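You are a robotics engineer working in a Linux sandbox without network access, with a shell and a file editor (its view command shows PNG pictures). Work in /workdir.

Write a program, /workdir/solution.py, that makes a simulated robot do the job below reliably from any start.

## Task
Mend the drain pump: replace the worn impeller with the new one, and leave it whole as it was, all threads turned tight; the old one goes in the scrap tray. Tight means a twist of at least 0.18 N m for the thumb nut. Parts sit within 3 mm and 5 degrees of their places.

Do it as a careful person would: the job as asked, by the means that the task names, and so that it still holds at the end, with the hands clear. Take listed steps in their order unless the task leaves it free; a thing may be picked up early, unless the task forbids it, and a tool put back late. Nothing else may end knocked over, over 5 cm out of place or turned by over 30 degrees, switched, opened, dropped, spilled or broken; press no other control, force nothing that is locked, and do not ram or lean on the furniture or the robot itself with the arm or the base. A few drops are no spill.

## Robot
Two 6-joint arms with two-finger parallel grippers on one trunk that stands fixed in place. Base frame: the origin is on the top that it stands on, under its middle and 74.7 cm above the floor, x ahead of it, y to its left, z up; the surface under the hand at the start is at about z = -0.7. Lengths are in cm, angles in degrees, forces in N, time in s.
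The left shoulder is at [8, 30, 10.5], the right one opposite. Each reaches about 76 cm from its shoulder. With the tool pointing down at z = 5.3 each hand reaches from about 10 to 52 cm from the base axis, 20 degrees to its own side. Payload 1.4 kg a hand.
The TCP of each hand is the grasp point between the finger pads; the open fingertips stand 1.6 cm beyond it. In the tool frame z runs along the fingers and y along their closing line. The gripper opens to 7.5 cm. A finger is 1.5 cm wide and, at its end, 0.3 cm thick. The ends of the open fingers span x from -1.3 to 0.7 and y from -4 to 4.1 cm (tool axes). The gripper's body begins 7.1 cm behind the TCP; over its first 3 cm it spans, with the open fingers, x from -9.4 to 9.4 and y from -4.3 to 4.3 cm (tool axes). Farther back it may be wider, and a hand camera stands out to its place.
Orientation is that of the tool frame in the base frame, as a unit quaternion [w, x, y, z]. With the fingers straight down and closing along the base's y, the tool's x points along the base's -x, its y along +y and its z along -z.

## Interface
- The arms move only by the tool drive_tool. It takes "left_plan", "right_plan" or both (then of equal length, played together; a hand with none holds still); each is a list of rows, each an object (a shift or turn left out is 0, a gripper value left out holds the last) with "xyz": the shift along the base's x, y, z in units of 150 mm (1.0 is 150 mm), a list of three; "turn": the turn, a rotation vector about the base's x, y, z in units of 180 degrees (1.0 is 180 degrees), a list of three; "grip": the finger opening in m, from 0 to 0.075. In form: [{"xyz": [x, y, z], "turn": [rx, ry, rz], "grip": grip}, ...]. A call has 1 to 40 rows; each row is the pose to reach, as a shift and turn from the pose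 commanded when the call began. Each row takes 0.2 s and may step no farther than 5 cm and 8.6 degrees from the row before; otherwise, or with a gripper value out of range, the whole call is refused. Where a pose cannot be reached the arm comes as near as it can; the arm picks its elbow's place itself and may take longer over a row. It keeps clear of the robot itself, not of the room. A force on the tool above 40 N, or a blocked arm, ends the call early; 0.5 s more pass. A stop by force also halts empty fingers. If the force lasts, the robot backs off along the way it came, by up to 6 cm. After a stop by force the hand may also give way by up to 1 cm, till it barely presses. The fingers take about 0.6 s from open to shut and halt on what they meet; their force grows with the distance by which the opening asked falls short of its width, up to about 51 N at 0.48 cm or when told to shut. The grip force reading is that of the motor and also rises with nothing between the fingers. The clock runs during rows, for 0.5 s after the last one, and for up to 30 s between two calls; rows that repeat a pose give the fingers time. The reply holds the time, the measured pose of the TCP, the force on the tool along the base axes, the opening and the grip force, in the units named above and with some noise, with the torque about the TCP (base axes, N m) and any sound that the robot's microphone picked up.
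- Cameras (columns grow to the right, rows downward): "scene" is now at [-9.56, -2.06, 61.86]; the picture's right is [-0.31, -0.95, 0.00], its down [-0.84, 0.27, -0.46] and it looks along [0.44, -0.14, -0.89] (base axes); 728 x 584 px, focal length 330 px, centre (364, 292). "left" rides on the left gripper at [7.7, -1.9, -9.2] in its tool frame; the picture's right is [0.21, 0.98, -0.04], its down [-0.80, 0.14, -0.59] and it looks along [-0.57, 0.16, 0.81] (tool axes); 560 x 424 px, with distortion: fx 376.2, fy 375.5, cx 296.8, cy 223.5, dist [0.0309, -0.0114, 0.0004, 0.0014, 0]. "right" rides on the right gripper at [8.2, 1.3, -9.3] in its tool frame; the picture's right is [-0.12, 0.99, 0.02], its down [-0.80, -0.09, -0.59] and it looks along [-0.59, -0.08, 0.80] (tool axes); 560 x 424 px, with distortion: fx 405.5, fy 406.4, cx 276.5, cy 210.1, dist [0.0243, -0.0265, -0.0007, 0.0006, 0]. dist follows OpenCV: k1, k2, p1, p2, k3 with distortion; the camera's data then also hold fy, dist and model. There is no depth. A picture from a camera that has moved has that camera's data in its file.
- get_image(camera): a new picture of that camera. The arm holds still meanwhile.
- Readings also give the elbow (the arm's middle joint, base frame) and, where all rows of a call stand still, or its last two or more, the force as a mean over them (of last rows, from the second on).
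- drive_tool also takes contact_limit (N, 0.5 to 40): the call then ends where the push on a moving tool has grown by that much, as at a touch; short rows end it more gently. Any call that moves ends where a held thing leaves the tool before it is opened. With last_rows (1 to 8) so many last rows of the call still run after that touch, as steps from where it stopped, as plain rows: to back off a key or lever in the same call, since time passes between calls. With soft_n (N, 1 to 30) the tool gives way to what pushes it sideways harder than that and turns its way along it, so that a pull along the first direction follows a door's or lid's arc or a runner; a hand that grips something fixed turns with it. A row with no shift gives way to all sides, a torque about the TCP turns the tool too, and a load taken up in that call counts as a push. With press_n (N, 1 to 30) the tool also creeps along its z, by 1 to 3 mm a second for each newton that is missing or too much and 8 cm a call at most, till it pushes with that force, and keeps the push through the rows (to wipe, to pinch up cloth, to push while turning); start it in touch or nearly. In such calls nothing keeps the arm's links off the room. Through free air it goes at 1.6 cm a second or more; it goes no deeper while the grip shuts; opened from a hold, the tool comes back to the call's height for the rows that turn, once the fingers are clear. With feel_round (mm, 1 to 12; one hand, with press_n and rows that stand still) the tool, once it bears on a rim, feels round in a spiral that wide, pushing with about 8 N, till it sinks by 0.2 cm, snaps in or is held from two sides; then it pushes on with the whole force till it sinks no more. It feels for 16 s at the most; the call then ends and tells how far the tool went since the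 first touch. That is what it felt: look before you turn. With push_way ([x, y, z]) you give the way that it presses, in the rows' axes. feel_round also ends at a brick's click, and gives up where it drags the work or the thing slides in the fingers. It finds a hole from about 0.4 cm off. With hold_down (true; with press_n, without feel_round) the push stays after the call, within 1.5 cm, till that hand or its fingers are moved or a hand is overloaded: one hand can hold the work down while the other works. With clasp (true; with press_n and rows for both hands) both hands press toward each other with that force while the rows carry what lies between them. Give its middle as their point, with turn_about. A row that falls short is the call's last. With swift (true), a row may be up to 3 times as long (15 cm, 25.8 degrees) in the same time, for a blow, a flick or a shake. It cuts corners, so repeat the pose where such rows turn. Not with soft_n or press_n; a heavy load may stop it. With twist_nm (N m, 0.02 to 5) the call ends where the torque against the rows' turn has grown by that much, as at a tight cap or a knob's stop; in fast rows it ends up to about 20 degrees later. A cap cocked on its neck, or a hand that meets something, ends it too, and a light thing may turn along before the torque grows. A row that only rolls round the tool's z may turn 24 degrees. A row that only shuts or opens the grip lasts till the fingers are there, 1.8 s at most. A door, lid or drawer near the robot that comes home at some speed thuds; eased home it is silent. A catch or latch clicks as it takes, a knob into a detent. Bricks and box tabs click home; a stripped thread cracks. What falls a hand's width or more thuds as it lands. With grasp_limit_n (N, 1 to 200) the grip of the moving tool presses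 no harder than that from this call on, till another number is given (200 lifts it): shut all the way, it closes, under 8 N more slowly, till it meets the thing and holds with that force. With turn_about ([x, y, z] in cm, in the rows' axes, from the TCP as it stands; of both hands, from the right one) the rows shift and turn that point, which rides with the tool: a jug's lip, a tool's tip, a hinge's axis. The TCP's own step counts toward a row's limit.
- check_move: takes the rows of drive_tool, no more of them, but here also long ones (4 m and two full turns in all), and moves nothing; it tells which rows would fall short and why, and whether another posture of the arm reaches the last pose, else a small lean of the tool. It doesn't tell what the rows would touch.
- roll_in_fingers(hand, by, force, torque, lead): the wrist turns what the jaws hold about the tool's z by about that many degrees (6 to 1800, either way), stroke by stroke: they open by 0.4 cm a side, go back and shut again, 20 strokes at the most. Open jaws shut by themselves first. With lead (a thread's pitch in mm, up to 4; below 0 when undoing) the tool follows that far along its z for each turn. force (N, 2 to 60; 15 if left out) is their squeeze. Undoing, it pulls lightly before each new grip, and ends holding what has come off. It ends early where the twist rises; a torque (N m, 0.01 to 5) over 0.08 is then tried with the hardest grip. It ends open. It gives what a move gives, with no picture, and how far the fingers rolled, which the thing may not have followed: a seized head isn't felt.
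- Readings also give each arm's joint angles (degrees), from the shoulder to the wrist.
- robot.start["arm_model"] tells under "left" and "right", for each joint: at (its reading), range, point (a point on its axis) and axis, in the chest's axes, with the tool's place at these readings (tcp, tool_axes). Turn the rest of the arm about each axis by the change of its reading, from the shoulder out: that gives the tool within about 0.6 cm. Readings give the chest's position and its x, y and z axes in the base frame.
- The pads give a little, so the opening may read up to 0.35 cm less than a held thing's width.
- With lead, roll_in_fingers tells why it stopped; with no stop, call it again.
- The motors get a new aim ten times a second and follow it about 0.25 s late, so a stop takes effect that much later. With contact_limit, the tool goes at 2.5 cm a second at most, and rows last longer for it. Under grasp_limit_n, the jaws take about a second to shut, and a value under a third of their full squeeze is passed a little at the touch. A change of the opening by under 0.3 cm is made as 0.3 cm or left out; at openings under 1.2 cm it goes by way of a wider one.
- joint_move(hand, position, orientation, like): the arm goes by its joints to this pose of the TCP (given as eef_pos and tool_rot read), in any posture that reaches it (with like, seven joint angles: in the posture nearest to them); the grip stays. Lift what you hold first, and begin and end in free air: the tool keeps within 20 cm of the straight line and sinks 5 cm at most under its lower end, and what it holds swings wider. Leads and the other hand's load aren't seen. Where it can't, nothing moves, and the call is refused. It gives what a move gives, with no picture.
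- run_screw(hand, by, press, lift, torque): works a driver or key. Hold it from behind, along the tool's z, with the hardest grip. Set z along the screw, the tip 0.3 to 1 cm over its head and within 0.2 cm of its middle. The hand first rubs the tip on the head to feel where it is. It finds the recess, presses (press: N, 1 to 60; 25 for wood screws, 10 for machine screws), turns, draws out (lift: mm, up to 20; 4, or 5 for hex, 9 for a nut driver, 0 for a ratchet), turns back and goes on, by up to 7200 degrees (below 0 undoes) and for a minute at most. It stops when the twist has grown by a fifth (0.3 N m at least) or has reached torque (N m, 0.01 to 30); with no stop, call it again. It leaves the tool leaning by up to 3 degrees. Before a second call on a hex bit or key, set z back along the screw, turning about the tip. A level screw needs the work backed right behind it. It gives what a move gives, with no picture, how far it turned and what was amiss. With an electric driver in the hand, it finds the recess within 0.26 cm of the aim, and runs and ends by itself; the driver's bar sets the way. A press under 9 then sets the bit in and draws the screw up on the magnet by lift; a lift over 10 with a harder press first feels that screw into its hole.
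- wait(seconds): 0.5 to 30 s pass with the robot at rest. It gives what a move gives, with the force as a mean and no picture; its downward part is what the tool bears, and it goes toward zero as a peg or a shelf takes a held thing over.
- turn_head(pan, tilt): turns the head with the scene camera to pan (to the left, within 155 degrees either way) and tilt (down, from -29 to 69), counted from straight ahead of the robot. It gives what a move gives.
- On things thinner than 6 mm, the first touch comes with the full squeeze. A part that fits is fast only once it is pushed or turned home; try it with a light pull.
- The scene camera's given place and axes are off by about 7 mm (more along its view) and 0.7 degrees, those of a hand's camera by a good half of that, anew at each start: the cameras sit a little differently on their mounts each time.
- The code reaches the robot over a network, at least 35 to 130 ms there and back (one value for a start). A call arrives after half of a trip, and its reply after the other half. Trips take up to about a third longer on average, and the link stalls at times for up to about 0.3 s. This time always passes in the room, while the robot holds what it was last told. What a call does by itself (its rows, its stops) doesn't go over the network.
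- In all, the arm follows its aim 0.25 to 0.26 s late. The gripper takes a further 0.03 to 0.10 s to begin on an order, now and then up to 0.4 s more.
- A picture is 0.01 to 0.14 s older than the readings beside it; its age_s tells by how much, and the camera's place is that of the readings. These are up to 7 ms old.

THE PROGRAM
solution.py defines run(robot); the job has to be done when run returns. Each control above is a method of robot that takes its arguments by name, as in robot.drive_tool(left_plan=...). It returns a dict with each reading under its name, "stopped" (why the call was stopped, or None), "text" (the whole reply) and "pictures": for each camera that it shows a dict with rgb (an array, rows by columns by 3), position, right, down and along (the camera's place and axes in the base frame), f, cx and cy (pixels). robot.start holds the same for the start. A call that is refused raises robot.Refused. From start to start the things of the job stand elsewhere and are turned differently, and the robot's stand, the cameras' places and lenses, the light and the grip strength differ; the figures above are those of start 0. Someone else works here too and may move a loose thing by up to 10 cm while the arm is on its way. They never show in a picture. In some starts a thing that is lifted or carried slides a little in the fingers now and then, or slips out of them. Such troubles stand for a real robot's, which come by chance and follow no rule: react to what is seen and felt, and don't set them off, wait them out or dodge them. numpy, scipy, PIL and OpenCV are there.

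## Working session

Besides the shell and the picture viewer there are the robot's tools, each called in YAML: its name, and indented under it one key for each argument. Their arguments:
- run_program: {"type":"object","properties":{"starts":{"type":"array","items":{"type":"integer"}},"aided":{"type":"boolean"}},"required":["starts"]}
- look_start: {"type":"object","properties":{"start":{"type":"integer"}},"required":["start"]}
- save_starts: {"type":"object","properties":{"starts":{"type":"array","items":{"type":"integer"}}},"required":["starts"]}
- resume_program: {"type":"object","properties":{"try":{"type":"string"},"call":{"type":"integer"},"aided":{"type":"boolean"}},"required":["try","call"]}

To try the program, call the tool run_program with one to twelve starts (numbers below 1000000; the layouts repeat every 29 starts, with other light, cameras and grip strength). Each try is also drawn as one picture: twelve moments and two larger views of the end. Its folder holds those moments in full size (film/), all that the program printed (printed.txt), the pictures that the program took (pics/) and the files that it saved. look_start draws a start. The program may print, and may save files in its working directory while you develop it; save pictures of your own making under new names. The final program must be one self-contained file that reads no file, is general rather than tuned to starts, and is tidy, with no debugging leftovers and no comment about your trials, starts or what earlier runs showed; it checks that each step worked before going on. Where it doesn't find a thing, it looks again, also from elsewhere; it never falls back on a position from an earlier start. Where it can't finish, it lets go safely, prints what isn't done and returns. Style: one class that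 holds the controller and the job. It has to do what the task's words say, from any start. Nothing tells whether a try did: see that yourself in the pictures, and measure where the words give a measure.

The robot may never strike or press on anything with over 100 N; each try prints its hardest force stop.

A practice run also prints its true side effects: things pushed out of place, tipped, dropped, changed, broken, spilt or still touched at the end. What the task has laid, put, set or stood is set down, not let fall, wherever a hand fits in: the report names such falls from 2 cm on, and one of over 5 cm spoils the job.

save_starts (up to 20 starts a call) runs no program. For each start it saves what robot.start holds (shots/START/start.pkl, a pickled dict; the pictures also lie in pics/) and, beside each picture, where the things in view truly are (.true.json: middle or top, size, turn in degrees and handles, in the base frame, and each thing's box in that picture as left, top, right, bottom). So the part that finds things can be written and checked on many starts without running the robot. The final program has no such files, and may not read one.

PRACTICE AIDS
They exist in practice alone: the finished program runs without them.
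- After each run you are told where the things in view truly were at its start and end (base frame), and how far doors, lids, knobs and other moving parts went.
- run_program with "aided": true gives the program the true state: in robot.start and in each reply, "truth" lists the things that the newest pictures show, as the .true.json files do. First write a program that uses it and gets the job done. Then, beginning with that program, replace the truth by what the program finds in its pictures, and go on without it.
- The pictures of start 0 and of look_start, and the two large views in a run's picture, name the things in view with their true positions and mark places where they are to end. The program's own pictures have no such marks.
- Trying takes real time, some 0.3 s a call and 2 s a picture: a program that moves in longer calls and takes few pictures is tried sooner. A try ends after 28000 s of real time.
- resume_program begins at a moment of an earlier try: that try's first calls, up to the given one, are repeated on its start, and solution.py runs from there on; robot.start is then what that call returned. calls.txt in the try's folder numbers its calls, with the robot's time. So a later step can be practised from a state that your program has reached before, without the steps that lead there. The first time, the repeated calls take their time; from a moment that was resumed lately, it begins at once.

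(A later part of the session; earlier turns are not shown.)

```bash
cd /workdir && sed -n 1,470p src/c_job.py
```

```text
# ---------------------------------------------------------------- the job

# For each kind of part: its colour; its width between the fingers and the height of the
# fingertips over its foot; in how many steps of a full turn it fits; and the heights over its
# seat at which it first meets the pump and from which it is free of it.
KINDS = {
    "thumb nut": dict(colour="blue", width=2.45, tips=0.6, fold=24, entry=1.57, free=2.6),
    "clamp bar": dict(colour="grey", width=4.14, tips=0.4, fold=1, entry=2.92, free=3.8),
    "housing": dict(colour="grey", width=2.9, tips=4, fold=1, entry=1.2, free=4.5),
    "shaft clip": dict(colour="red", width=1.48, tips=0.3, fold=24, entry=0.73, free=3.5),
    "worn impeller": dict(colour="brown", width=1.52, tips=1.75, fold=4, entry=3.11, free=4),
    "new impeller": dict(colour="white", width=1.52, tips=1.75, fold=4, entry=3.11, free=4),
}
PITCH = 0.1
THREAD = 0.65
TIGHT = 0.35
GOOD_MATCH = 0.5


class PumpRepair:
    """The controller and the job. A step that fails raises RuntimeError."""

    def __init__(self, robot):
        self.robot, self.reading = robot, robot.start
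        self.random = np.random.default_rng(0)
        self.arms = [Record(side=side, errors=ARM_ERRORS[0], anchor=base_error(ARM_ERRORS[0]), match=0)
                     for side in BASES]
        for self.arm in self.arms:
            self.arm.command = self.read_pose(self.arm)
            picture = robot.start["pictures"][self.arm.side]
            self.arm.mount = self.arm.stated_mount = inv(self.arm.command) @ camera_pose(picture)
            self.fit_fingers(make_view(picture, camera_pose(picture)))
        self.table = Record(name="table", solids=[TABLE], pose=up(-0.5), margin=0)
        self.trunk = Record(name="trunk", solids=sized("trunk"), pose=SAME, margin=0.2)
        self.feet = Record(name="foot plates", solids=sized("foot plates"), pose=SAME, margin=0.2)
        self.leaflet = Record(name="leaflet", pose=None, margin=0.6)
        self.tray = Record(name="scrap tray", solids=sized("scrap tray"), pose=None, margin=0.5,
                           colour="yellow", fold=2, where="table")
        self.pump = Record(name="pump", pose=None, margin=0)
        seats = [("thumb nut", (STUD, 0, 7.64)), ("thumb nut", (-STUD, 0, 7.64)),
                 ("clamp bar", (0, 0, 7.09)), ("housing", (0, 0, 3.93)), ("shaft clip", (0, 0, 6.5)),
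                 ("worn impeller", (0, 0, 4.12)), ("new impeller", (0, 0, 4.12))]
        self.parts = [Record(name=name, seat=np.array(seat), pose=None, where="pump", margin=0,
                             **KINDS[name]) for name, seat in seats]
        *self.nuts, self.bar, self.housing, self.clip, self.worn, self.new = self.parts
        self.new.where = "table"
        self.walls = Record(name="walls", solids=[], pose=SAME, margin=0)
        self.held, self.strangers, self.wood = None, [], {}
        self.cells = np.stack(np.meshgrid(np.arange(-12, 56, 0.5), np.arange(-70, 70, 0.5),
                                          indexing="ij"), -1)
        self.bare = np.zeros(self.cells.shape[:2], bool)
        self.set_scale(1.0)

    # ------------------------------------------------------------ what is where

    def set_scale(self, scale):
        self.scale = scale
        for thing in (self.pump, *self.parts):
            thing.solids = sized(thing.name, scale)

    def set_pump(self, pose):
        self.pump.pose = pose
        for part in self.assembly()[1:]:
            part.pose = self.seat(part)

    def seat(self, part):
        return self.pump.pose @ shift(part.seat * self.scale)

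    def assembly(self):
        return [self.pump] + [part for part in self.parts if part.where == "pump"]

    def things(self, *but):
        """The things of the job that stand at a known place."""
        return [thing for thing in (self.leaflet, self.tray, self.pump, *self.parts)
                if thing.pose is not None and all(thing is not other for other in (self.held, *but))]

    def obstacles(self, *but):
        """All that the working arm has to keep clear of, apart from the table."""
        idle = self.body(self.arms[self.arm is self.arms[0]])
        return [*self.things(*but), self.trunk, self.feet, self.walls, *self.strangers,
                lumps(idle[idle[:, 3] > 0.7])]

    def body(self, arm):
        """Balls that fill an arm and its hand as they stand."""
        joints = joint_angles(arm.side, self.read_pose(arm)) + arm.errors[:6]
        links = arm.anchor @ link_poses(arm.side, joints)
        hand = carry_balls(links[-1], hand_balls(self.reading[arm.side + "_finger_gap"]))
        return np.vstack([arm_balls(links), hand])

    def on_table(self, spots):
        return np.concatenate([spots, 0 * spots[..., :1] + self.table.pose[2, 3]], -1)

    # ------------------------------------------------------------ moving an arm

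    def call(self, control, **arguments):
        try:
            reply = getattr(self.robot, control)(**arguments)
        except self.robot.Refused as refusal:
            raise RuntimeError(f"{control} was refused: {refusal}") from refusal
        if "left_eef_pos" in reply:
            self.reading = reply
        return reply

    def read(self, name):
        return self.reading[f"{self.arm.side}_{name}"]

    def read_pose(self, arm):
        pose = shift(self.reading[arm.side + "_eef_pos"])
        pose[:3, :3] = Rotation.from_quat(np.roll(self.reading[arm.side + "_tool_rot"], -1)).as_matrix()
        return pose

    def true(self, pose):
        """Where the tool truly is when it reads this pose."""
        arm = self.arm
        return arm.anchor @ tool_pose(arm.side, joint_angles(arm.side, pose) + arm.errors[:6])

    def tool(self):
        return self.true(self.read_pose(self.arm))

    def aim(self):
        return self.true(self.arm.command)

    def joints(self, poses):
        """The joint readings at which the tool truly has these poses."""
        return joint_angles(self.arm.side, inv(self.arm.anchor) @ poses) - self.arm.errors[:6]

    def in_reach(self, poses, spare=3 * DEG):
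        joints = self.joints(poses)
        return ((joints > JOINT_RANGES[0] + spare) & (joints < JOINT_RANGES[1] - spare)).all(-1)

    def leaned(self, poses):
        """The poses, with the fingers swung outward just as far as it takes to reach them."""
        poses = np.array(poses)
        outward = (place(poses) - BASES[self.arm.side]) * (1, 1, 0)
        axis = np.cross(outward / norm(outward, axis=-1, keepdims=True), Z)
        for _ in range(12):
            swing = turn(axis * 3 * DEG * ~self.in_reach(poses)[..., None])
            poses = shift(place(poses)) @ swing @ shift(-place(poses)) @ poses
        return poses

    def room(self, poses, gap, things, load=None):
        """How clear arm, hand and load stay of the things at each pose; -inf out of reach."""
        room = np.full(poses.shape[:-2], -np.inf)
        fine = self.in_reach(poses, 2 * DEG)
        if fine.any():
            balls = hand_balls(gap)
            if load:
                balls = np.vstack([balls, carry_balls(load.hold, part_balls(load))])
            hand = carry_balls(poses[fine], balls)
            limbs = arm_balls(link_poses(self.arm.side, self.joints(poses[fine])))
            camera, upper = hand[:, :4, None], limbs[:, None, :6]
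            apart = norm((camera - upper)[..., :3], axis=-1) - camera[..., 3] - upper[..., 3]
            room[fine] = np.minimum(clearance(np.concatenate([hand, limbs[:, 6:]], 1), things),
                                    3 * apart.min((1, 2)) + 0.5)
        return room

    def drive(self, poses, gap=None, **options):
        """Take the tool through the poses, a row for each; tells why it stopped early, if so."""
        arm, stopped = self.arm, None
        joints = self.joints(np.array(poses))
        if np.isnan(joints).any():
            raise RuntimeError("a pose is out of the arm's reach")
        targets = tool_pose(arm.side, joints)
        for first in range(0, len(targets), 40):
            rows, last = [], np.zeros(3)
            for target in targets[first:first + 40]:
                twist = rotation(target @ inv(arm.command))
                if norm(twist - last) > np.pi:
                    twist *= 1 - 2 * np.pi / norm(twist)
                last = twist
                rows.append({"xyz": ((place(target) - place(arm.command)) / 15).round(7).tolist(),
                             "turn": (twist / np.pi).round(7).tolist()})
            if gap is not None:
                rows[0]["grip"] = min(gap, 7.5) / 100
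            stopped = self.call("drive_tool", **{arm.side + "_plan": rows}, **options)["stopped"]
            arm.command = self.read_pose(arm) if stopped else target
            if stopped:
                break
        if self.held and (self.read("finger_gap") < 0.6 or "left the tool" in (stopped or "")):
            part, self.held = self.held, None
            part.pose, part.where, part.last_seen = None, "table", place(self.tool())
            raise RuntimeError(f"the {part.name} slipped out of the fingers")
        if stopped and "twist_nm" not in options:
            raise RuntimeError(stopped)
        return stopped

    def glide(self, goal, step=1.0):
        self.drive(line(self.aim(), goal, step))

    def grip(self, gap):
        self.drive([self.aim()], gap)

    def rise(self, height, step=0.7):
        self.drive(self.leaned(line(self.aim(), up(height) @ self.aim(), step)))

    def settle(self, goal, within=0.12, point=(0, 0, 0)):
        """Correct for the joints' friction till this point of the tool is at its goal."""
        for _ in range(4):
            tool = self.tool()
            here, there = carry(tool, [point])[0], carry(goal, [point])[0]
            twist = rotation(goal @ inv(tool))
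            twist *= abs(twist) > np.array([0.7, 0.7, 8 * within]) * DEG
            if norm((there - here) * (1, 1, 0.4)) < within and not twist.any():
                return
            aim = shift(there - here) @ turn(twist, here) @ self.aim()
            if norm(place(aim) - place(goal)) > 0.9:
                return
            self.glide(aim, 0.7)

    def find_way(self, goal, gap, margin):
        """Rows of a low way to a pose that keeps clear of everything known, or None."""
        side, start = self.arm.side, self.aim()
        things, ends = [self.table, *self.obstacles()], np.array([start, goal])
        inward = (BASES[side] - place(ends)) * (1, 1, 0)
        inward -= 22 * inward / norm(inward, axis=1, keepdims=True)
        best = Record(spare=-np.inf, stops=None, path=None)
        ways = [(0, 0), *product((0, 0.5, 1), (7, 11, 14, 17, 19, 21))]
        for attempt in range(200):
            if attempt < len(ways):
                pull, height = ways[attempt]
                lifted = self.leaned(shift(pull * inward) @ up(np.maximum(height - ends[:, 2, 3], 0)) @ ends)
                stops = self.joints(np.array([start, *lifted, goal]))
            elif best.path is not None:
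                stops = best.stops.copy()
                stops[1:3] += (self.random.normal(size=(2, 6)) * self.random.random((2, 1))
                               * (12, 12, 10, 12, 8, 50) * DEG)
            if np.isnan(stops).any():
                continue
            path = self.true(tool_pose(side, joint_path(side, stops)))
            room = self.room(path, gap, things, self.held)
            gone = np.r_[0, np.cumsum(norm(np.diff(place(path), axis=0), axis=1))]
            wanted = np.minimum(room[0] + 0.2 * gone, room[-1] + 0.2 * (gone[-1] - gone))
            spare = (room - np.clip(wanted - 0.3, -3, margin))[2:].min(initial=0)
            if spare > best.spare:
                best = Record(spare=spare, stops=stops, path=path)
            if spare >= 0:
                break
        self.note("travel", attempt, best.spare)  #D
        return best.path[::-2][::-1] if best.spare > -0.6 * margin else None

    def travel(self, goal, gap=None, margin=1.5):
        """Go to a pose round all that is in the way."""
        self.arm.anchor = base_error(self.arm.errors)
        way = self.find_way(goal, max(gap or 0, self.read("finger_gap")), margin)
        if way is None:
            raise RuntimeError("there is no clear way for the arm")
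        self.drive(way, gap)
        command, reading = self.arm.command, self.read_pose(self.arm)
        self.arm.command = (shift(0.3 * (place(reading) - place(command)))
                            @ turn(0.3 * rotation(reading @ inv(command)), place(command)) @ command)

    def park(self, inward=0):
        """Draw the hand up and back, swung by this angle toward the other arm."""
        base = BASES[self.arm.side]
        self.travel(self.leaned(shift(base) @ spin(Z, -inward * np.sign(base[1]))
                                @ shift((19, 0, 19)) @ DOWN))

    def touch_down(self, limit):
        """Lower the hand in small steps till something bears it."""
        for _ in range(int(limit / 0.35) + 1):
            before = self.tool()[2, 3]
            self.rise(-0.35)
            if before - self.tool()[2, 3] < 0.12:
                return
        raise RuntimeError("nothing bears the part where it should rest")

    # ------------------------------------------------------------ seeing

    def finger_mask(self, view, tool, gap):
        layer = np.zeros_like(view.mask)
        for sign, (low, high) in product(SIGNS, ((-1.3, 2), (-5, -0.4))):
            outer = FINGER[(FINGER[:, 2] > low) & (FINGER[:, 2] < high)]
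            if high < 0:
                outer = np.vstack([outer, (0.6, 2.6, -7), (-9, 2.6, -6)])
            points = (np.vstack([outer, outer * (1, 0, 1)]) + gap / 2 * Y) * (1, sign, 1)
            fill_hull(layer, project(view, carry(tool, points)))
        return grown(layer, 3)

    def look(self):
        """A picture from the working hand."""
        picture = self.call("get_image", camera=self.arm.side)["pictures"][self.arm.side]
        view = make_view(picture, self.tool() @ self.arm.mount)
        view.camera, view.mask = self.arm.side, self.finger_mask(view, self.tool(), self.read("finger_gap"))
        if self.held:
            self.held.pose = self.tool() @ self.held.hold
        return view

    def overview(self):
        """A picture from the head."""
        picture = self.call("get_image", camera="scene")["pictures"]["scene"]
        view = make_view(picture, camera_pose(picture))
        view.camera, view.mask = "scene", silhouette(view, [self.trunk])
        for *centre, radius in np.vstack([self.body(arm) for arm in self.arms]):
            cv2.circle(view.mask, project(view, [centre])[0].astype(int).tolist(),
                       int((radius + 1) * pixels_per_cm(view, centre)), 1, -1)
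        edges = carry_edges(inv(view.pose), visible_edges(view, [self.feet]))
        motion, match = align(view, edges, view.pose, [0.5, 0.5, 1] + [0.5 * DEG] * 3, 10,
                              dark_inside=True)
        if match > GOOD_MATCH:
            view.pose = inv(motion) @ view.pose
        self.note("overview", match, len(edges))  #D
        return view

    def fit_fingers(self, view):
        """Correct the camera's place on the hand by the outline of the fingers."""
        arm, edges = self.arm, finger_edges(self.read("finger_gap"))
        arm.view = Record(**{**vars(view), "pose": SAME})
        edges = carry_edges(inv(arm.stated_mount), edges)
        for reach in (25, 12):
            motion, match = align(arm.view, edges, SAME, [0.35] * 3 + [0.3 * DEG] * 3, reach,
                                  dark_inside=True)
            if match > arm.match:
                arm.match, arm.mount = match, arm.stated_mount @ inv(motion)
            self.note("fingers", arm.side, match, place(arm.stated_mount @ inv(motion)), rotation(motion) / DEG)  #D

    def fit(self, view, things, frame, spread, tries=1):
        """The motion that takes the things to where the view shows them, and its match."""
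        others = [thing for thing in (*self.things(self.leaflet), self.held)
                  if thing and all(thing is not own for own in things)]
        edges = carry_edges(inv(frame), visible_edges(view, things, others))
        reach = np.clip(max(spread[:3]) * pixels_per_cm(view, place(frame)), 2, 10)
        best = (SAME, -1)
        for attempt in range(tries):
            guess = self.random.normal(size=6) * spread * (attempt > 1)
            found = align(view, edges, frame, spread, min(reach, 3) if attempt == 1 else reach, guess)
            best = max(best, found, key=lambda fit: fit[1])
            if best[1] > 0.66 and attempt:
                break
        moved = [Record(solids=thing.solids, pose=best[0] @ thing.pose) for thing in things]
        frame = best[0] @ frame
        edges = carry_edges(inv(frame), visible_edges(view, moved, others))
        motion, match = align(view, edges, frame, spread, 2)
        self.trace(view, things, motion @ best[0], others, match, len(edges))  #D
        return motion @ best[0], match

    def fit_pump(self, view, spread, tries):
        frame = self.pump.pose @ up(6)
        return self.fit(view, self.assembly(), frame, spread * np.repeat((1, 2.5 * DEG), 3), tries)

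    def take_bearings(self, view):
        """Tie the arm's place to the pump as the view shows it."""
        motion, match = self.fit_pump(view, 0.15, 4)
        if match > GOOD_MATCH:
            self.arm.anchor = inv(motion) @ self.arm.anchor
            view.pose = inv(motion) @ view.pose
        return match > GOOD_MATCH

    def check_hold(self, view):
        """Measure how the held part sits in the fingers; it may have slid in them."""
        part, tool = self.held, self.tool()
        part.pose = tool @ part.hold
        sight_line = tool @ spin(Y, -35 * DEG)
        twist = (0.5 if part is self.bar else 3) * DEG
        firm = self.fit(view, [part], sight_line, np.array([0.2, 0.03, 0.02, 0.01, 0.02, twist]), 2)
        slid = self.fit(view, [part], sight_line, np.array([0.4, 0.03, 0.4, 0.02, 0.1, twist]), 15)
        motion, match = slid if slid[1] > firm[1] + 0.08 else firm
        if match > GOOD_MATCH:
            part.pose = motion @ part.pose
            part.hold = inv(tool) @ part.pose
        self.note("hold", part.name, firm[1], slid[1], place(part.hold), part.hold[:2, 2] / DEG, _cmp(part.name, part.pose, part.solids))  #D
        return match > GOOD_MATCH

    def colours(self, view):
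        """The view's colour layers, by the colour that the top has in it."""
        spots = self.cells[self.bare] if self.bare.any() else self.cells[44:84, 60:220]
        pixels = project(view, self.on_table(spots)).reshape(-1, 2)
        pixels = pixels[lookup(view.mask | silhouette(view, self.things()), pixels, 1) == 0]
        if len(pixels) > 150 or view.camera not in self.wood:
            tones = view.image[pixels[:, 1].astype(int), pixels[:, 0].astype(int)]
            self.wood[view.camera] = np.log(np.median(tones if len(tones) else view.image[0], 0) + 8)
        return colours(view, self.wood[view.camera])

    def find_pump(self, view):
        """Find the pump in a head picture by its two blue nuts."""
        self.pump.pose = None
        layer = self.colours(view)["blue"] & (silhouette(view, [self.leaflet]) == 0)
        spots = [(area, unproject(view, centre, self.table.pose[2, 3] + PLATE + 9))
                 for area, centre, _ in patches(layer)]
        spots = [spot for area, spot in spots if 1.5 < area / pixels_per_cm(view, spot) ** 2 < 10]
        best = (0.4, None, 1.0)
        for pair, sign in product(combinations(spots, 2), SIGNS):
            way = sign * (pair[0] - pair[1])
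            if 0.85 < norm(way) / (2 * STUD) < 1.15:
                self.set_scale(norm(way) / (2 * STUD))
                self.set_pump(shift(np.mean(pair, 0) - 9 * Z) @ spin(Z, np.arctan2(way[1], way[0])))
                motion, match = self.fit_pump(view, 0.5, 5)
                if match > best[0]:
                    best = (match, self.pump.pose, self.scale)
        if best[1] is None:
            for thing in self.assembly():
                thing.pose = None
            return False
        self.set_scale(best[2])
        self.set_pump(best[1])
        return True

    def map_bench(self, view):
        """Find the rim of the bench; there may be a wall wherever it isn't the robot's side."""
        self.walls.pose = shift(self.on_table(self.pump.pose[:2, 3])) @ spin(Z, heading(self.pump.pose))
        mask = view.mask | grown(silhouette(view, [self.leaflet, self.feet]), 3)
        self.rim = xs, ys = find_rim(Record(**{**vars(view), "mask": mask}), self.walls.pose)
        self.walls.solids = [box(*span, (-50, 99)) for span in (
            (xs, (ys[1], 200)), ((-200, xs[0]), (-99, 99)), ((xs[1], 200), (-99, 99)))]

    def inside_rim(self, points):
        """How far inside the bench's rim the points are."""
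        local, (low, high) = carry(inv(self.walls.pose), points)[..., :2], np.transpose(self.rim)
        return np.minimum(local - low, high - local).min(-1)

    def map_table(self, view):
        """Note where a head picture shows the bare top, and where things that aren't the job's."""
        wood = cv2.medianBlur(self.colours(view)["wood"].astype(np.uint8), 5)
        known = silhouette(view, [*self.things(), self.feet] + [self.held] * bool(self.held))
        covered = grown(view.mask | known, 2)
        pixels = project(view, self.on_table(self.cells))
        self.bare = np.where(lookup(covered, pixels, 1), self.bare, lookup(wood, pixels) > 0)
        self.strangers = [stranger for stranger in self.strangers
                          if not lookup(wood > covered, project(view, [place(stranger.pose)]))]
        for area, centre, patch in patches(grown(grown(wood | covered, 6) == 0, 6)):
            spot = unproject(view, centre, self.table.pose[2, 3] + 2)
            radius = np.sqrt(area / np.pi) / pixels_per_cm(view, spot)
            if 2 < radius < 6 and wood[grown(patch, 6) > patch].mean() > 0.4:
                self.strangers = [other for other in self.strangers if norm(place(other.pose) - spot) > 2]
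                self.strangers.append(Record(solids=[drum(radius, (-2, 4))], pose=shift(spot), margin=0))

    def seek(self, view, thing):
        """Search a whole picture for a loose thing; sets its pose if it is there."""
        known = silhouette(view, self.things(thing, self.tray) + [self.held] * bool(self.held))
        robot = [self.trunk, self.feet, *(lumps(self.body(arm)[:12]) for arm in self.arms)]
        open_view = (view.mask | known | silhouette(view, robot)) == 0
        guesses = []
        for area, centre, patch in patches(self.colours(view)[thing.colour] & open_view):
            spot = unproject(view, centre, self.table.pose[2, 3] + 0.6)
            pose = shift(self.on_table(spot[:2]))
            whole = silhouette(view, [Record(solids=thing.solids, pose=pose)]).sum()
            if not 0.3 * whole < area < 2.5 * whole or self.inside_rim([spot]) < 1:
                continue
            for yaw in np.arange(0, 360 / thing.fold, 15) * DEG:
                guess = Record(solids=thing.solids, pose=pose @ spin(Z, yaw))
                for _ in range(3):
                    shape = silhouette(view, [guess])
                    moments = cv2.moments(shape & open_view)
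                    if moments["m00"]:
                        middle = np.array([moments["m10"], moments["m01"]]) / moments["m00"]
                        guess.pose = shift(spot - unproject(view, middle, spot[2])) @ guess.pose
                guesses.append(((shape & patch).sum() / (shape | patch).sum(), guess.pose))
        best = (1.1, None)
        for overlap, thing.pose in sorted(guesses, key=lambda entry: -entry[0])[:8]:
            pose, match = self.fit_lying(view, thing)
            self.note("  seek", thing.name, view.camera, overlap, match, place(pose))  #D
            if overlap + match > best[0] and min(overlap, match) > 0.45:
                best = (overlap + match, pose)
        thing.pose = best[1]
        return thing.pose is not None

    def fit_lying(self, view, thing):
        """The pose in which the view shows a thing that lies flat near its known place."""
        foot = shift(self.on_table(thing.pose[:2, 3])) @ up(TRAY_FLOOR * (thing.where == "tray"))
        thing.pose = foot @ spin(Z, heading(thing.pose))
        doubt = 1 if self.arm is self.main or view.camera == "scene" else 7
        spread = np.array([0.5, 0.5, 0.1 * doubt, 0.3 * DEG * doubt, 0.3 * DEG * doubt, 6 * DEG])
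        motion, match = self.fit(view, [thing], foot, spread, 6)
        return motion @ thing.pose, match

    def find(self, thing):
        """Look for a loose thing, drawing the arm aside till a camera shows it."""
        for inward in (None, 0, 50 * DEG, 95 * DEG):
            if inward is not None:
                self.park(inward)
            view = self.overview()
```

```bash
cd /workdir && sed -n 470,870p src/c_job.py
```

```text
            view = self.overview()
            if self.seek(view, thing) or self.seek(self.look(), thing):
                self.map_table(view)
                return
        raise RuntimeError(f"the {thing.name} is not to be seen")

    # ------------------------------------------------------------ getting ready

    def survey(self):
        """Find the things of the job and calibrate the nearer arm on the pump."""
        views = [self.overview()]
        self.leaflet.pose, size = find_leaflet(views[0], self.table.pose[2, 3])
        self.leaflet.solids = sized("leaflet", size)
        self.arm = self.arms[int(self.reading["head pan, tilt"][0] < 0)]
        swings = [45, 85, 0]
        while not self.find_pump(views[-1]):
            if not swings:
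                raise RuntimeError("the pump is not to be seen")
            self.rise(19 - self.tool()[2, 3])
            self.park(swings.pop(0) * DEG)
            views.append(self.overview())
        self.map_bench(views[-1])
        self.arm = self.main = min(self.arms, key=lambda arm: norm(place(self.pump.pose) - BASES[arm.side]))
        self.calibrate()
        views.append(self.overview())
        for thing in (self.tray, self.new):
            if not any(self.seek(view, thing) for view in views[::-1]):
                self.find(thing)
        for view in views:
            self.map_table(view)

    def use(self, arm):
        """Go on with this arm."""
        if arm is not self.arm:
            self.park()
            self.arm = arm

    def sight(self, poses, points, gap):
        """The share of the points that the hand camera would see from each pose."""
        view = Record(**{**vars(self.arm.view), "pose": self.arm.mount})
        pixels = project(view, carry(inv(poses), points))
        return (lookup(self.finger_mask(view, SAME, gap), pixels, 1) == 0).mean(-1)

    def landmarks(self):
        return np.vstack([carry(thing.pose, part_balls(thing)[:, :3]) for thing in self.assembly()])

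    def calibrate(self):
        """Look at the pump from several sides; solve for the arm's errors and the pump's place."""
        arm, rough, visited, sightings = self.arm, self.pump.pose, [], []
        while len(sightings) < 7:
            margin = 2.5 if len(sightings) < 3 else 2
            poses = self.leaned([shift(place(self.pump.pose)) @ spin(Z, yaw * DEG)
                                 @ shift((-back, 0, height)) @ spin(Y, -lean * DEG) @ DOWN
                                 for yaw in range(0, 360, 15) for back, height, lean in
                                 ((0, 15.5, 0), (4, 15.5, 0), (8, 15, 10), (12, 13, 20), (12, 7, 10))])
            seen = self.sight(poses, self.landmarks(), 7.5)
            seen *= self.room(poses, 7.5, self.obstacles()) > margin
            if len(visited) > 20 or not seen.any():
                raise RuntimeError("the hand camera can't make out the pump")
            poses, seen = poses[seen > 0.7 * seen.max()], seen[seen > 0.7 * seen.max()]
            joints = self.joints(poses) * (1, 1, 1, 1, 1, 0.4)
            if visited:
                worth = seen * norm(joints[:, None] - visited, axis=2).min(1)
            else:
                worth = seen - 0.3 * abs(joints[:, 5]) - tilt(poses @ DOWN)
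            visited.append(joints[worth.argmax()])
            if self.find_way(poses[worth.argmax()], 7.5, margin) is None:
                continue
            self.travel(poses[worth.argmax()], 7.5, margin)
            view = self.look()
            self.fit_fingers(view)
            view.pose = self.tool() @ arm.mount
            motion, match = self.fit_pump(view, 1.2 / (1 + 0.6 * len(sightings)), 50)
            if match > GOOD_MATCH:
                sightings.append((joint_angles(arm.side, self.read_pose(arm)),
                                  inv(view.pose) @ motion @ self.pump.pose, self.scale))
                self.solve_arm(sightings, rough)

    def solve_arm(self, sightings, rough):
        """Fit arm errors, pump pose and size to the sightings and to the head's rough pose."""
        arm = self.arm
        joints, seen, scales = (np.array(column) for column in zip(*sightings))
        usual = np.r_[ARM_ERRORS[0], place(rough), heading(rough), scales[0]]
        spread = np.r_[ARM_ERRORS[1], 0.25, 0.25, 0.3, 0.7 * DEG, 0.03]

        def pump(state):
            return shift(state[11:14]) @ spin(Z, state[14])

        def misfit(state):
            resized = shift(place(seen) * (state[15] / scales[:, None] - 1)) @ seen
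            cameras = base_error(state) @ tool_pose(arm.side, joints + state[:6]) @ arm.mount
            error = inv(pump(state) @ up(6)) @ cameras @ resized @ up(6)
            return np.r_[place(error).ravel() / 0.08, rotation(error).ravel() / (0.25 * DEG),
                         (state - usual) / spread]

        state = least_squares(misfit, usual, loss="soft_l1", f_scale=2, x_scale=spread).x
        self.note("solve", state[:6] / DEG, state[6:9], state[9:11] / DEG, round(state[15], 4), "rms", misfit(state)[:-16].reshape(2, -1).std(1))  #D
        arm.errors, arm.anchor = state[:11], base_error(state)
        self.set_scale(state[15])
        self.set_pump(pump(state))
        self.table.pose = up(state[13] - PLATE)

    # ------------------------------------------------------------ taking a part

    def rate(self, poses, part):
        """How good the hand's poses at a part are: clear of all else, and easy on the wrist."""
        gap, near = self.opening(part), [thing for thing in self.assembly() if thing is not part]
        close = self.room(poses, gap, near)
        far = np.minimum(self.room(poses, gap, self.obstacles(part, *near)),
                         self.room(self.leaned(up(part.free) @ poses), gap, self.obstacles(part, *near)))
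        worth = 3 * np.minimum(close, 0.5) + np.minimum(far, 2.5) - 0.4 * abs(self.joints(poses)[:, 5])
        return np.where(np.minimum(close, far) > -0.3, worth, -np.inf)

    def rate_at_pump(self, poses, part):
        """Like rate, but the camera should also see the pump, and a nut needs room to turn."""
        worth = self.rate(poses, part) + 3 * self.sight(up(2) @ poses, self.landmarks(), part.width)
        if part.name == "thumb nut":
            worth -= 20 * norm(poses[:, None, :3, 0] - self.stroke(part)[:, :3, 0], axis=2).min(1)
        return worth

    def choose(self, options, worth, part):
        if np.isinf(worth.max()):
            raise RuntimeError(f"there is no room for the hand at the {part.name}")
        return options[worth.argmax()]

    def opening(self, part):
        return part.width * self.scale + 1.5

    def grasps(self, part):
        """The tool's poses in the frame of a part at which the fingers can take it."""
        angles = np.arange(0, 360, 180 if part is self.bar else 15) * DEG
        return spin(Z, angles) @ shift((-0.15, 0, part.tips * self.scale + FINGERTIP)) @ DOWN

    def reach_into_pump(self, part):
        """Bring the open fingers round a part that sits on the pump."""
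        grasps = self.grasps(part)
        grasp = self.choose(grasps, self.rate_at_pump(part.pose @ grasps, part), part)
        self.travel(up(part.free) @ part.pose @ grasp, self.opening(part))
        if not self.take_bearings(self.look()):
            raise RuntimeError(f"the pump doesn't look as it should at the {part.name}")
        self.glide(part.pose @ grasp)
        self.settle(part.pose @ grasp)
        self.take_bearings(self.look())

    def reach_for(self, part):
        """Bring the open fingers round a part that lies loose, following it if it is moved."""
        grasps, gap = self.grasps(part), self.opening(part)
        later = self.rate_at_pump(self.seat(part) @ grasps, part) if part.fold == 1 else 0
        for _ in range(6):
            if part.pose is None:
                self.find(part)
            grasp = self.choose(grasps, self.rate(part.pose @ grasps, part) + later, part)
            self.travel(self.leaned(up(4) @ part.pose @ grasp), gap)
            if self.follow(part) > 1:
                continue
            self.glide(up(1.8) @ part.pose @ grasp)
            self.glide(part.pose @ grasp)
            self.settle(part.pose @ grasp)
            if self.follow(part) < 0.3:
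                return
            self.rise(4)
        raise RuntimeError(f"the {part.name} is not where it was seen")

    def follow(self, thing):
        """Look at a loose thing from the hand; tells how far it is from where it was thought."""
        view, before = self.look(), place(thing.pose)
        thing.pose, match = self.fit_lying(view, thing)
        self.note("follow", thing.name, match, place(thing.pose) - before, _cmp(thing.name, thing.pose, thing.solids))  #D
        if match > GOOD_MATCH or self.seek(view, thing):
            return norm(place(thing.pose) - before)
        return np.inf

    def close_on(self, part):
        self.grip(0)
        if abs(self.read("finger_gap") - part.width * self.scale) > 0.4:
            self.grip(self.opening(part))
            raise RuntimeError(f"the fingers didn't close on the {part.name}")

    def take(self, part):
        """Take a part into the hand, off the pump or from where it lies, and lift it clear."""
        if part.where == "pump":
            self.reach_into_pump(part)
            if part.name == "thumb nut":
                self.unscrew(part)
        else:
            self.reach_for(part)
        part.hold = inv(self.tool()) @ part.pose
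        self.close_on(part)
        part.hold = shift(-Y * carry(part.hold, [part.tips * Z])[0]) @ part.hold
        if part is self.bar:
            part.hold = spin(Z, -np.arctan(part.hold[1, 0] / part.hold[0, 0])) @ part.hold
        self.held, part.where = part, "hand"
        self.rise(part.free, 0.4)
        self.check_hold(self.look())

    # ------------------------------------------------------------ the nuts

    def stroke(self, nut):
        """The hand's poses, counter-clockwise, over the widest turn that it can give a nut."""
        angles = np.arange(0, 720, 4) * DEG
        poses = self.seat(nut) @ spin(Z, angles) @ self.grasps(nut)[0]
        free = self.room(poses, self.opening(nut) - 0.5, self.things(nut, self.leaflet)) > 0
        free &= self.room(poses, 0, self.obstacles(*self.assembly())) > 0.7
        free &= self.in_reach(poses, 5 * DEG)
        runs = np.flatnonzero(np.diff(np.r_[0, free, 0])).reshape(-1, 2)
        first, last = max(runs, key=np.ptp, default=(0, 0))
        if last - first < 8:
            raise RuntimeError("there is no room to turn the thumb nut")
        return poses[first:last]

    def swing(self, poses, gap=None, skip=5, **options):
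        """Run along a stroke from where the hand is to its end."""
        here = np.argmin(norm(rotation(poses @ inv(self.aim())), axis=1))
        rows = poses[here:][::-skip][::-1]
        return self.drive([self.aim(), *rows], gap, swift=skip > 2, **options)

    def unscrew(self, nut):
        """Turn a nut back till a light pull lifts it."""
        stroke, turns = self.stroke(nut), 0
        self.note("stroke", 4 * len(stroke))  #D
        while turns < 2 * THREAD / PITCH:
            poses = up(min(turns * PITCH, THREAD)) @ stroke
            self.swing(poses[::-1], self.opening(nut) - 0.5)
            self.close_on(nut)
            self.swing(poses)
            turns += (len(stroke) - 1) / 90
            if turns * PITCH > THREAD + 0.02:
                before = self.tool()[2, 3]
                self.rise(0.9, 0.3)
                self.note("pull", turns, self.tool()[2, 3] - before)  #D
                if self.tool()[2, 3] - before > 0.4:
                    nut.pose = self.tool() @ inv(self.grasps(nut)[0])
                    return
                self.rise(-0.9)
        raise RuntimeError("the thumb nut doesn't come off")

    def screw_tight(self, nut):
        """Run a nut down its stud and tighten it."""
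        stroke, turns = self.stroke(nut), 0
        self.held, nut.where = None, "pump"
        while turns < 2 * THREAD / PITCH:
            nut.pose = up(max(THREAD - turns * PITCH, 0)) @ self.seat(nut)
            poses = nut.pose @ inv(self.seat(nut)) @ stroke
            self.swing(poses, self.opening(nut) - 0.5)
            self.close_on(nut)
            near = turns * PITCH > THREAD - 0.2
            stopped = self.swing(poses[::-1], skip=2 if near else 5, twist_nm=0.2)
            turns += (len(stroke) - 1) / 90
            self.note("run", turns, stopped, self.read("wrist_torque"), self.read("ft_force"), self.read("finger_gap"))  #D
            if stopped and near:
                nut.pose = self.seat(nut)
                return
        raise RuntimeError("the thumb nut doesn't get tight")

    # ------------------------------------------------------------ putting a part

    def free_poses(self, part):
        """Poses of the held part on the bare top that the arm can give it."""
        space = cv2.distanceTransform(self.bare.astype(np.uint8), cv2.DIST_L2, 3) / 2
        spots = self.on_table(self.cells[::3, ::3][space[::3, ::3] > 2])
        spots = spots[self.inside_rim(spots) > 10]
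        poses = (shift(spots)[:, None] @ spin(Z, np.arange(0, 360, 20) * DEG)).reshape(-1, 4, 4)
        poses = poses[self.in_reach(up(5) @ poses @ inv(part.hold), 12 * DEG)]
        outline = carry(poses, part_balls(part)[:, :3])[..., :2]
        return poses[lookup(space, 2 * (outline - self.cells[0, 0])[..., ::-1]).min(1) > 0.7]

    def lay_down(self, part):
        """Set the held part on a free piece of the top, in easy reach of the main arm."""
        self.map_table(self.overview())
        poses = self.random.permutation(self.free_poses(part))[:1500]
        tools = poses @ inv(part.hold)
        room = self.room(tools, self.opening(part), self.obstacles(), part)
        reach = norm(place(poses) - BASES[self.main.side], axis=1)
        worth = (np.minimum(room, 2.5) - 0.04 * norm(place(poses) - place(self.pump.pose), axis=1)
                 - 0.3 * abs(self.joints(tools)[:, 5]) - 0.15 * np.maximum(abs(reach - 28) - 7, 0))
        if self.new.pose is not None and self.new is not part:
            worth += 0.3 * np.minimum(clearance(carry_balls(poses, part_balls(part)), [self.new]), 6)
        if not (room > 0.8).any():
            raise RuntimeError(f"there is no free place for the {part.name}")
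        best = np.where(room > 0.8, worth, -np.inf).argmax()
        self.note("spot", part.name, len(poses), place(poses[best])[:2], room[best], reach[best])  #D
        self.set_down(part, poses[best], "table")

    def scrap(self, part):
        """Set the held part in the scrap tray."""
        for _ in range(5):
            if self.tray.pose is None:
                self.find(self.tray)
            upright = np.array([self.tray.pose @ shift((x, 0, TRAY_FLOOR)) @ spin(Z, yaw * DEG) @ inv(part.hold)
                                for x in (-2, 0, 2) for yaw in range(0, 360, 15)])
            tools = up(-5) @ self.leaned(up(5) @ upright)
            worth = (np.minimum(self.room(tools, self.opening(part), self.obstacles(), part), 2)
                     - 2 * tilt(tools @ DOWN) - 0.3 * np.nan_to_num(abs(self.joints(tools)[:, 5])))
            goal = inv(self.tray.pose) @ tools[worth.argmax()]
            self.travel(up(5) @ self.tray.pose @ goal)
            if self.follow(self.tray) < 1:
                self.set_down(part, self.tray.pose @ goal @ part.hold, "tray")
                return
        raise RuntimeError("the scrap tray is not where it was seen")

    def set_down(self, part, pose, where):
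        self.travel(up(3) @ pose @ inv(part.hold))
        self.check_hold(self.look())
        tool = shift(place(pose) - place(part.pose)) @ self.tool()
        lowest = carry(tool @ part.hold, part_balls(part)[:, :3])[:, 2].min()
        self.glide(up(self.table.pose[2, 3] + TRAY_FLOOR * (where == "tray") + 0.15 - lowest) @ tool)
        self.touch_down(2)
        part.pose = self.tool() @ part.hold
        self.note("down", part.name, place(part.pose), self.table.pose[2, 3])  #D
        self.let_go(where)
        if self.follow(part) > 2:
            raise RuntimeError(f"the {part.name} doesn't lie where it was set down")

    def let_go(self, where):
        part, self.held = self.held, None
        part.where = where
        self.grip(self.opening(part))
        self.rise(part.free)

    def line_up(self, part, goal, within):
        """Hold a part over its seat, by what the hand camera shows of both."""
        for _ in range(3):
            self.glide(goal @ inv(part.hold))
            self.settle(goal @ inv(part.hold), within, place(part.hold))
            view = self.look()
            if not (self.check_hold(view) and self.take_bearings(view)):
                raise RuntimeError(f"the {part.name} can't be made out over the pump")
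            error = inv(goal) @ self.tool() @ part.hold
            self.note("line up", part.name, place(error), rotation(error) / DEG)  #D
            if norm(place(error)[:2]) < 1.3 * within and tilt(error) < 2.5 * DEG:
                return

    def ease_down(self, part, seat, start, end, radius):
        """Lower the held part over its seat, circling; tells the height that it got to."""
        rows = np.arange(1, 300 * radius ** 2 + 4)
        share = rows / len(rows)
        size = radius * np.minimum(np.minimum(0.3 + share, 1), (len(rows) - rows) / 2)
        offsets = np.c_[size * np.cos(rows), size * np.sin(rows), start + (end - start) * share ** 0.7]
        twist = size / STUD * np.sin(rows / 2.3) * (part is self.bar)
        self.drive(seat @ shift(offsets) @ spin(Z, twist) @ inv(part.hold))
        error = inv(seat) @ self.tool() @ part.hold
        self.note("ease", part.name, end, radius, place(error), self.read("ft_force"))  #D
        return error[2, 3]

    def slide_on(self, part, seat, rest):
        """Slide the held part down till it rests; where it catches, line it up anew."""
        height, radii = part.entry * self.scale, [0.12, 0.2, 0.28, 0.2, 0.35, 0.28, 0.35]
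        while radii:
            self.line_up(part, seat @ up(height + 0.3), 0.1)
            aim, radius = height + 0.15, radii.pop(0)
            while True:
                start, aim = aim, max(aim - 0.8, rest - 0.5)
                height, radius = self.ease_down(part, seat, start, aim, radius), 0.12
                if aim <= rest - 0.5 and height < rest + 0.2:
                    return
                if height > max(aim + 0.35, rest + 0.2):
                    break
        raise RuntimeError(f"the {part.name} doesn't go on")

    def mount(self, part):
        """Fit the held part to its seat on the pump."""
        seats = self.seat(part) @ spin(Z, np.arange(part.fold) * 2 * np.pi / part.fold)
        seat = self.choose(seats, self.rate_at_pump(seats @ inv(part.hold), part), part)
        above = seat @ up(part.free * self.scale + 0.3)
        self.travel(above @ inv(part.hold))
        self.line_up(part, above, 0.4)
        self.slide_on(part, seat, {"thumb nut": THREAD, "shaft clip": 0.17}.get(part.name, 0))
        if part is self.clip:
            self.rise(-1.8, 0.2)
            self.note("pressed", place(inv(seat) @ self.tool() @ part.hold), self.read("ft_force"))  #D
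            self.rise(2)
        if part.name == "thumb nut":
            self.screw_tight(part)
            self.held = part
        self.let_go("pump")
        part.pose = self.seat(part)
        view = self.look()
        self.take_bearings(view)
        self.fit(view, [part], part.pose, np.array([0.02, 0.02, 0.3, 0.01, 0.01, 0.05]), 3)

    # ------------------------------------------------------------ the whole job

    def run(self):
        self.survey()
        covers = [*self.nuts, self.bar, self.housing, self.clip]
        steps = [*((part, self.lay_down) for part in covers), (self.worn, self.scrap),
                 *((part, self.mount) for part in (self.new, *covers[::-1]))]
        for part, put in steps:
            self.note("=== STEP", part.name, put.__name__)  #D
            self.take(part)
            put(part)
        self.park()


def run(robot):
    PumpRepair(robot).run()
```

```bash
cd /workdir && cat dev/plan.py dev/hooks.py dev/lib.py dev/ed.py dev/log.sh build.sh; nproc
```

```text
# offline planning test: perfect arm, truth in place of vision
exec(open('/workdir/dev/lib.py').read())
import traceback
_cmp=lambda *a:''
ARM_ERRORS[0]=0
class Sim(Fake):
    def __init__(s,d): s.start=d; s.r={k:v for k,v in d.items() if k!='pictures'}; s.least={}; s.rows=0; s.turn=0
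    def drive_tool(s,**k):
        side='left' if 'left_plan' in k else 'right'; p0=rpose(s.r,side); P=[p0]; j=s.job
        for row in k[side+'_plan']:
            P.append(shift(np.array(row['xyz'])*15)@turn(np.array(row['turn'])*np.pi,place(p0))@p0)
            f=3 if k.get('swift') else 1
            if norm(place(P[-1])-place(P[-2]))>5*f or norm(rotation(P[-1]@inv(P[-2])))>8.6*DEG*f: raise s.Refused('row step')
            if 'grip' in row: s.r[side+'_finger_gap']=row['grip']*100 or s.width
        s.rows+=len(P)+1.5
        for t in [j.leaflet,j.trunk,j.walls,j.obstacles()[-1]]:
            n=getattr(t,'name','idle')[:4]; s.least[n]=round(float(min(s.least.get(n,9),clearance(np.concatenate([carry_balls(np.array(P),hand_balls(s.r[side+'_finger_gap'])),arm_balls(link_poses(side,joint_angles(side,np.array(P))))[:,6:]],1),[t]).min()+t.margin)),1)
        s.r[side+'_eef_pos']=place(P[-1]).copy(); s.r[side+'_tool_rot']=np.roll(Rotation.from_matrix(P[-1][:3,:3]).as_quat(),1)
        s.turn=s.turn+1 if 'twist_nm' in k else s.turn
        return dict(s.r,text='heard: snap',stopped='the torque grew' if 'twist_nm' in k and not k.get('swift') else None)
class Job(PumpRepair):
    def note(s,*a):
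        if a[0]=='travel' and (a[2]<0 or a[1]>40) : s.out.append('T%d/%.1f'%a[1:3])
        if a[0]=='stroke': s.out.append('S%d'%a[1])
        if a[0]=='spot': s.out.append('%s(%.1f r%d)'%(a[1].split()[-1][:3],a[4],a[5]))
        if a[0].startswith('==='): s.step=a[1:]
    def tp(s,n):
        t=s.T[n]; return shift((*t['centre'][:2],s.z))@spin(Z,t['yaw']*DEG)
    def fit_fingers(s,view): s.arm.view=view
    def overview(s):
        if not hasattr(s,'ov'): s.ov=PumpRepair.overview(s)
        return s.ov
    def look(s):
        if s.held: s.held.pose=s.tool()@s.held.hold
        return Record(pose=s.tool()@s.arm.mount,camera=s.arm.side)
    def fit(s,*a,**k): return SAME,.8
    def find_pump(s,v):
        s.z=s.T['new impeller']['foot_top_z'][0]; s.set_scale(s.T['clamp bar']['size'][0]/13); s.set_pump(up(PLATE)@s.tp('clamp bar')); return True
    def seek(s,v,t):
        t.pose=s.tp(t.name)
        if s.moved and t is (s.new if s.moved>0 else s.tray):
            rng=np.random.default_rng(abs(s.moved)*100+s.no)
            for i in range(99):
                p=shift(10*carry(spin(Z,rng.uniform(0,7)),[X])[0])@t.pose
                if clearance(carry_balls(p[None],part_balls(t)),s.obstacles(t))[0]>1.5 and s.inside_rim([place(p)])>5: t.pose=p; s.out.append(str(place(p)[:2].round())); break
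        return True
    def map_table(s,v):
        s.strangers=[Record(solids=[drum(r,(0,6))],pose=s.tp(n),margin=0) for n,r in (('trim sleeve',3.5),('dust filter',4.5)) if n in s.T]
        p=s.on_table(s.cells).reshape(-1,3)
        s.bare=~hidden(p,place(v.pose),[s.leaflet,s.pump,s.tray,s.new,s.trunk,s.feet,*s.strangers]).reshape(s.bare.shape)
    def close_on(s,p,*a): s.robot.width=p.width*s.scale; PumpRepair.close_on(s,p,*a)
    def touch_down(s,*a): pass
    def tighten(s,*a): return True
if __name__=='__main__':
    moved=int(sys.argv[1])
    for n in map(int,sys.argv[2:]) if sys.argv[2:] else range(29):
        d,T=shot(n); r=Sim(d); j=r.job=Job(r); j.T,j.out,j.step,j.moved,j.no=T,[],'',moved,n; t0=time.time()
        try: j.run()
        except RuntimeError as e: j.out.append(f'FAIL {j.step} {e} @{[f.name for f in traceback.extract_tb(e.__traceback__)][2:]}')
        print(n,j.main.side[0],'%ds'%(r.rows*.2),'cpu%d'%(time.time()-t0),' '.join(f'{k}{v}' for k,v in r.least.items() if v<2),'|',*j.out,flush=True)


# ---- dev hooks
import pickle as _pk, time as _time, os as _os, traceback as _tb
np.set_printoptions(precision=2,suppress=True,linewidth=250)
_LOG=open('out.txt','w',buffering=1); _N=[0]; _REC=[]; _TR=[]; _TRUTH=[[]]
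def _f(a): return f'{a:.2f}' if isinstance(a,(float,np.floating)) else str(a)
def _note(self,*a): print(f"[{_N[0]} t{self.reading['time_s']}]",*map(_f,a),file=_LOG)
def _cmp(name,pose,solids):
    pts=np.vstack([corners(s) for s in solids]); c=carry(pose,[(pts.min(0)+pts.max(0))/2])[0]
    T=[t for t in _TRUTH[0] if name in t['name'] and 'centre' in t]
    if not T: return f'at {c}'
    t=min(T,key=lambda t:norm(c-t['centre']))
    return f"at {c} err {c-t['centre']} yaw {np.arctan2(pose[1,0],pose[0,0])/DEG:.1f}/{t['yaw']} tilt {tilt(pose)/DEG:.1f}/{t['tilt']}"
def _trace(self,view,things,motion,others,match,n):
    t=things[0]; p=motion@t.pose
    _TR.append(dict(call=view.call,cam=view.camera,pose=view.pose,match=match,scale=self.scale,things=[(x.name,motion@x.pose) for x in things],others=[(x.name,x.pose) for x in others],tool=self.tool(),gap=self.read('finger_gap')))
    if t.name=='pump': _note(self,'   fit pump',view.camera,match,n,'d',carry(p,[6*Z])[0]-carry(t.pose,[6*Z])[0],rotation(motion)/DEG)
    else: _note(self,'   fit',t.name,view.camera,match,n,'d',place(p)-place(t.pose),rotation(motion)/DEG,_cmp(t.name,p,t.solids))
_call=PumpRepair.call
def _c(self,control,**k):
    _N[0]+=1; r=_call(self,control,**k)
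    if r.get('truth'): _TRUTH[0]=r['truth']
    _REC.append((control,k,{a:({c:{x:y for x,y in p.items() if x!='rgb'} for c,p in b.items()} if a=='pictures' else b) for a,b in r.items()}))
    ex=[l for l in r['text'].split('\n') if not l.startswith(('left_','right_','chest','head ','time_s','right joints','left joints'))] if control!='get_image' else []
    if ex: _note(self,'  !!',control,ex)
    return r
_mv=make_view
def make_view(p,pose): v=_mv(p,pose); v.call=_N[0]; return v
PumpRepair.note=_note; PumpRepair.trace=_trace; PumpRepair.call=_c
def run(robot):
    _TRUTH[0]=robot.start.get('truth',[]); job=PumpRepair(robot)
    try: job.run()
    except Exception: _tb.print_exc(file=_LOG); print('CRASH',_tb.format_exc()[-300:])
    finally:
        for t in (job.bar,job.tray,job.new,job.leaflet): _note(job,'end',t.name,None if t.pose is None else _cmp(t.name,t.pose,t.solids))
        _note(job,'cpu',_time.process_time())
        for a in job.arms: a.view=None
        _pk.dump(dict(rec=_REC,tr=_TR,arms=job.arms,pump=job.pump.pose,scale=job.scale,bare=job.bare,truth=robot.start.get('truth')),open('log.pkl','wb'))
import sys,json,glob,pickle,time
sys.path.insert(0,'/workdir/dev')
from sheet import sheet
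exec(''.join(open(f).read() for f in sorted(glob.glob('/workdir/src/*.py'))))
np.set_printoptions(precision=2,suppress=True,linewidth=200)
def shot(s):
    d=pickle.load(open(f'/workdir/shots/{s}/start.pkl','rb')); T=json.load(open(glob.glob(f'/workdir/shots/{s}/pics/*scene.true.json')[0]))
    T=T if isinstance(T,list) else T['things']
    return d,{t['name']:t for t in T}
def yawof(p): return np.arctan2(p[1,0],p[0,0])/DEG
def overlay(view,things,others=(),k=2,col=(0,255,0),im=None,gamma=.8):
    if im is None: im=cv2.resize((255*(view.image/255)**gamma).astype(np.uint8),None,fx=k,fy=k,interpolation=cv2.INTER_CUBIC)
    for u in project(view,visible_edges(view,things,others)[:,:3]): cv2.circle(im,tuple(np.round((u+.5)*k-.5).astype(int).tolist()),1 if k>1 else 0,col,-1)
    return im
class Fake:
    class Refused(Exception): pass
    def __init__(s,d): s.start=d
    def get_image(s,camera): return {'pictures':s.start['pictures']}
PumpRepair.note=PumpRepair.trace=lambda *a:None
def job(s):
    d,T=shot(s); return PumpRepair(Fake(d)),T
def load(r):
    L=pickle.load(open(f'/workdir/runs/{r}/log.pkl','rb')); last=None; tr=L['truth']; L['read']={}; L['tru']={}
    files=[f for f in sorted(glob.glob(f'/workdir/runs/{r}/pics/*.png'),key=lambda f:int(f.split('/')[-1].split('_')[0])) if '/000_' not in f]; L['file']={}
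    for n,(c,k,rep) in enumerate(L['rec'],1):
        if 'left_eef_pos' in rep: last=rep
        if rep.get('truth'): tr=rep['truth']
        if c=='get_image' and files: L['file'][n]=files.pop(0)
        L['read'][n]=last; L['tru'][n]=tr
    return L
def rpose(rep,side):
    p=shift(rep[side+'_eef_pos']); p[:3,:3]=Rotation.from_quat(np.roll(rep[side+'_tool_rot'],-1)).as_matrix(); return p
def centre(name,scale):
    p=np.vstack([corners(s) for s in sized(name,scale)]); return (p.min(0)+p.max(0))/2
def tview(L,t):
    p=dict(L['rec'][t['call']-1][2]['pictures'][t['cam']]); p['rgb']=cv2.imread(L['file'][t['call']])[...,::-1]
    v=make_view(p,t['pose']); v.camera=t['cam']
    if t['cam']!='scene': v.mask=PumpRepair.finger_mask(None,v,t['tool'],t['gap'])
    mk=lambda l:[Record(name=n,pose=p,solids=sized(n,1 if n=='scrap tray' else t['scale'])) for n,p in l]
    return v,mk(t['things']),mk(t['others'])
class Ed:
    def __init__(s,f): s.f='/workdir/src/'+f; s.c=open(s.f).read()
    def rep(s,a,b,n=1):
        assert s.c.count(a)>=1,a
        assert n==0 or s.c.count(a)==n,(s.c.count(a),a)
        s.c=s.c.replace(a,b)
    def cut(s,a,b,new):
        i=s.c.index(a); j=s.c.index(b,i+1) if b else len(s.c); s.c=s.c[:i]+new+s.c[j:]
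    def fn(s,name,new):
        import re
        m=re.search(r'^( *)def '+name+r'\(',s.c,re.M); ind=m.group(1)
        e=re.compile(r'^ {0,%d}[^ \n]'%len(ind),re.M).search(s.c,s.c.index('\n',m.end()))
        j=e.start() if e else len(s.c); tail=s.c[m.start():j]; tail=tail[len(tail.rstrip('\n')):]
        s.c=s.c[:m.start()]+(new.strip('\n')+tail if new else '')+s.c[j:]
    def save(s): open(s.f,'w').write(s.c)
G,V,J=Ed('a_geo.py'),Ed('b_vis.py'),Ed('c_job.py')
def save(): G.save();V.save();J.save()
#!/bin/bash
# compact log view
grep -v -e 'fingers ' -e 'overview' -e ' seek ' -e 'fit .* scene' -e 'travel [0-9]* 0.00' -e '^  ' /workdir/runs/$1/out.txt | sed -e 's/  */ /g; s/\[ /[/g; s/ \]/]/g; s/\([ [-]\)0\./\1./g; s/ t[0-9.]*\]/]/; s/ at \[[^]]*\]//; s/ \(left\|right\) / /' | cut -c1-${2:-170}
#!/bin/bash
cd /workdir
if [ "$1" = final ]; then cat src/*.py | grep -v '#D$' > solution.py; else cat src/*.py dev/hooks.py $1 > solution.py; fi
python -m py_compile solution.py && wc -l solution.py
2
```

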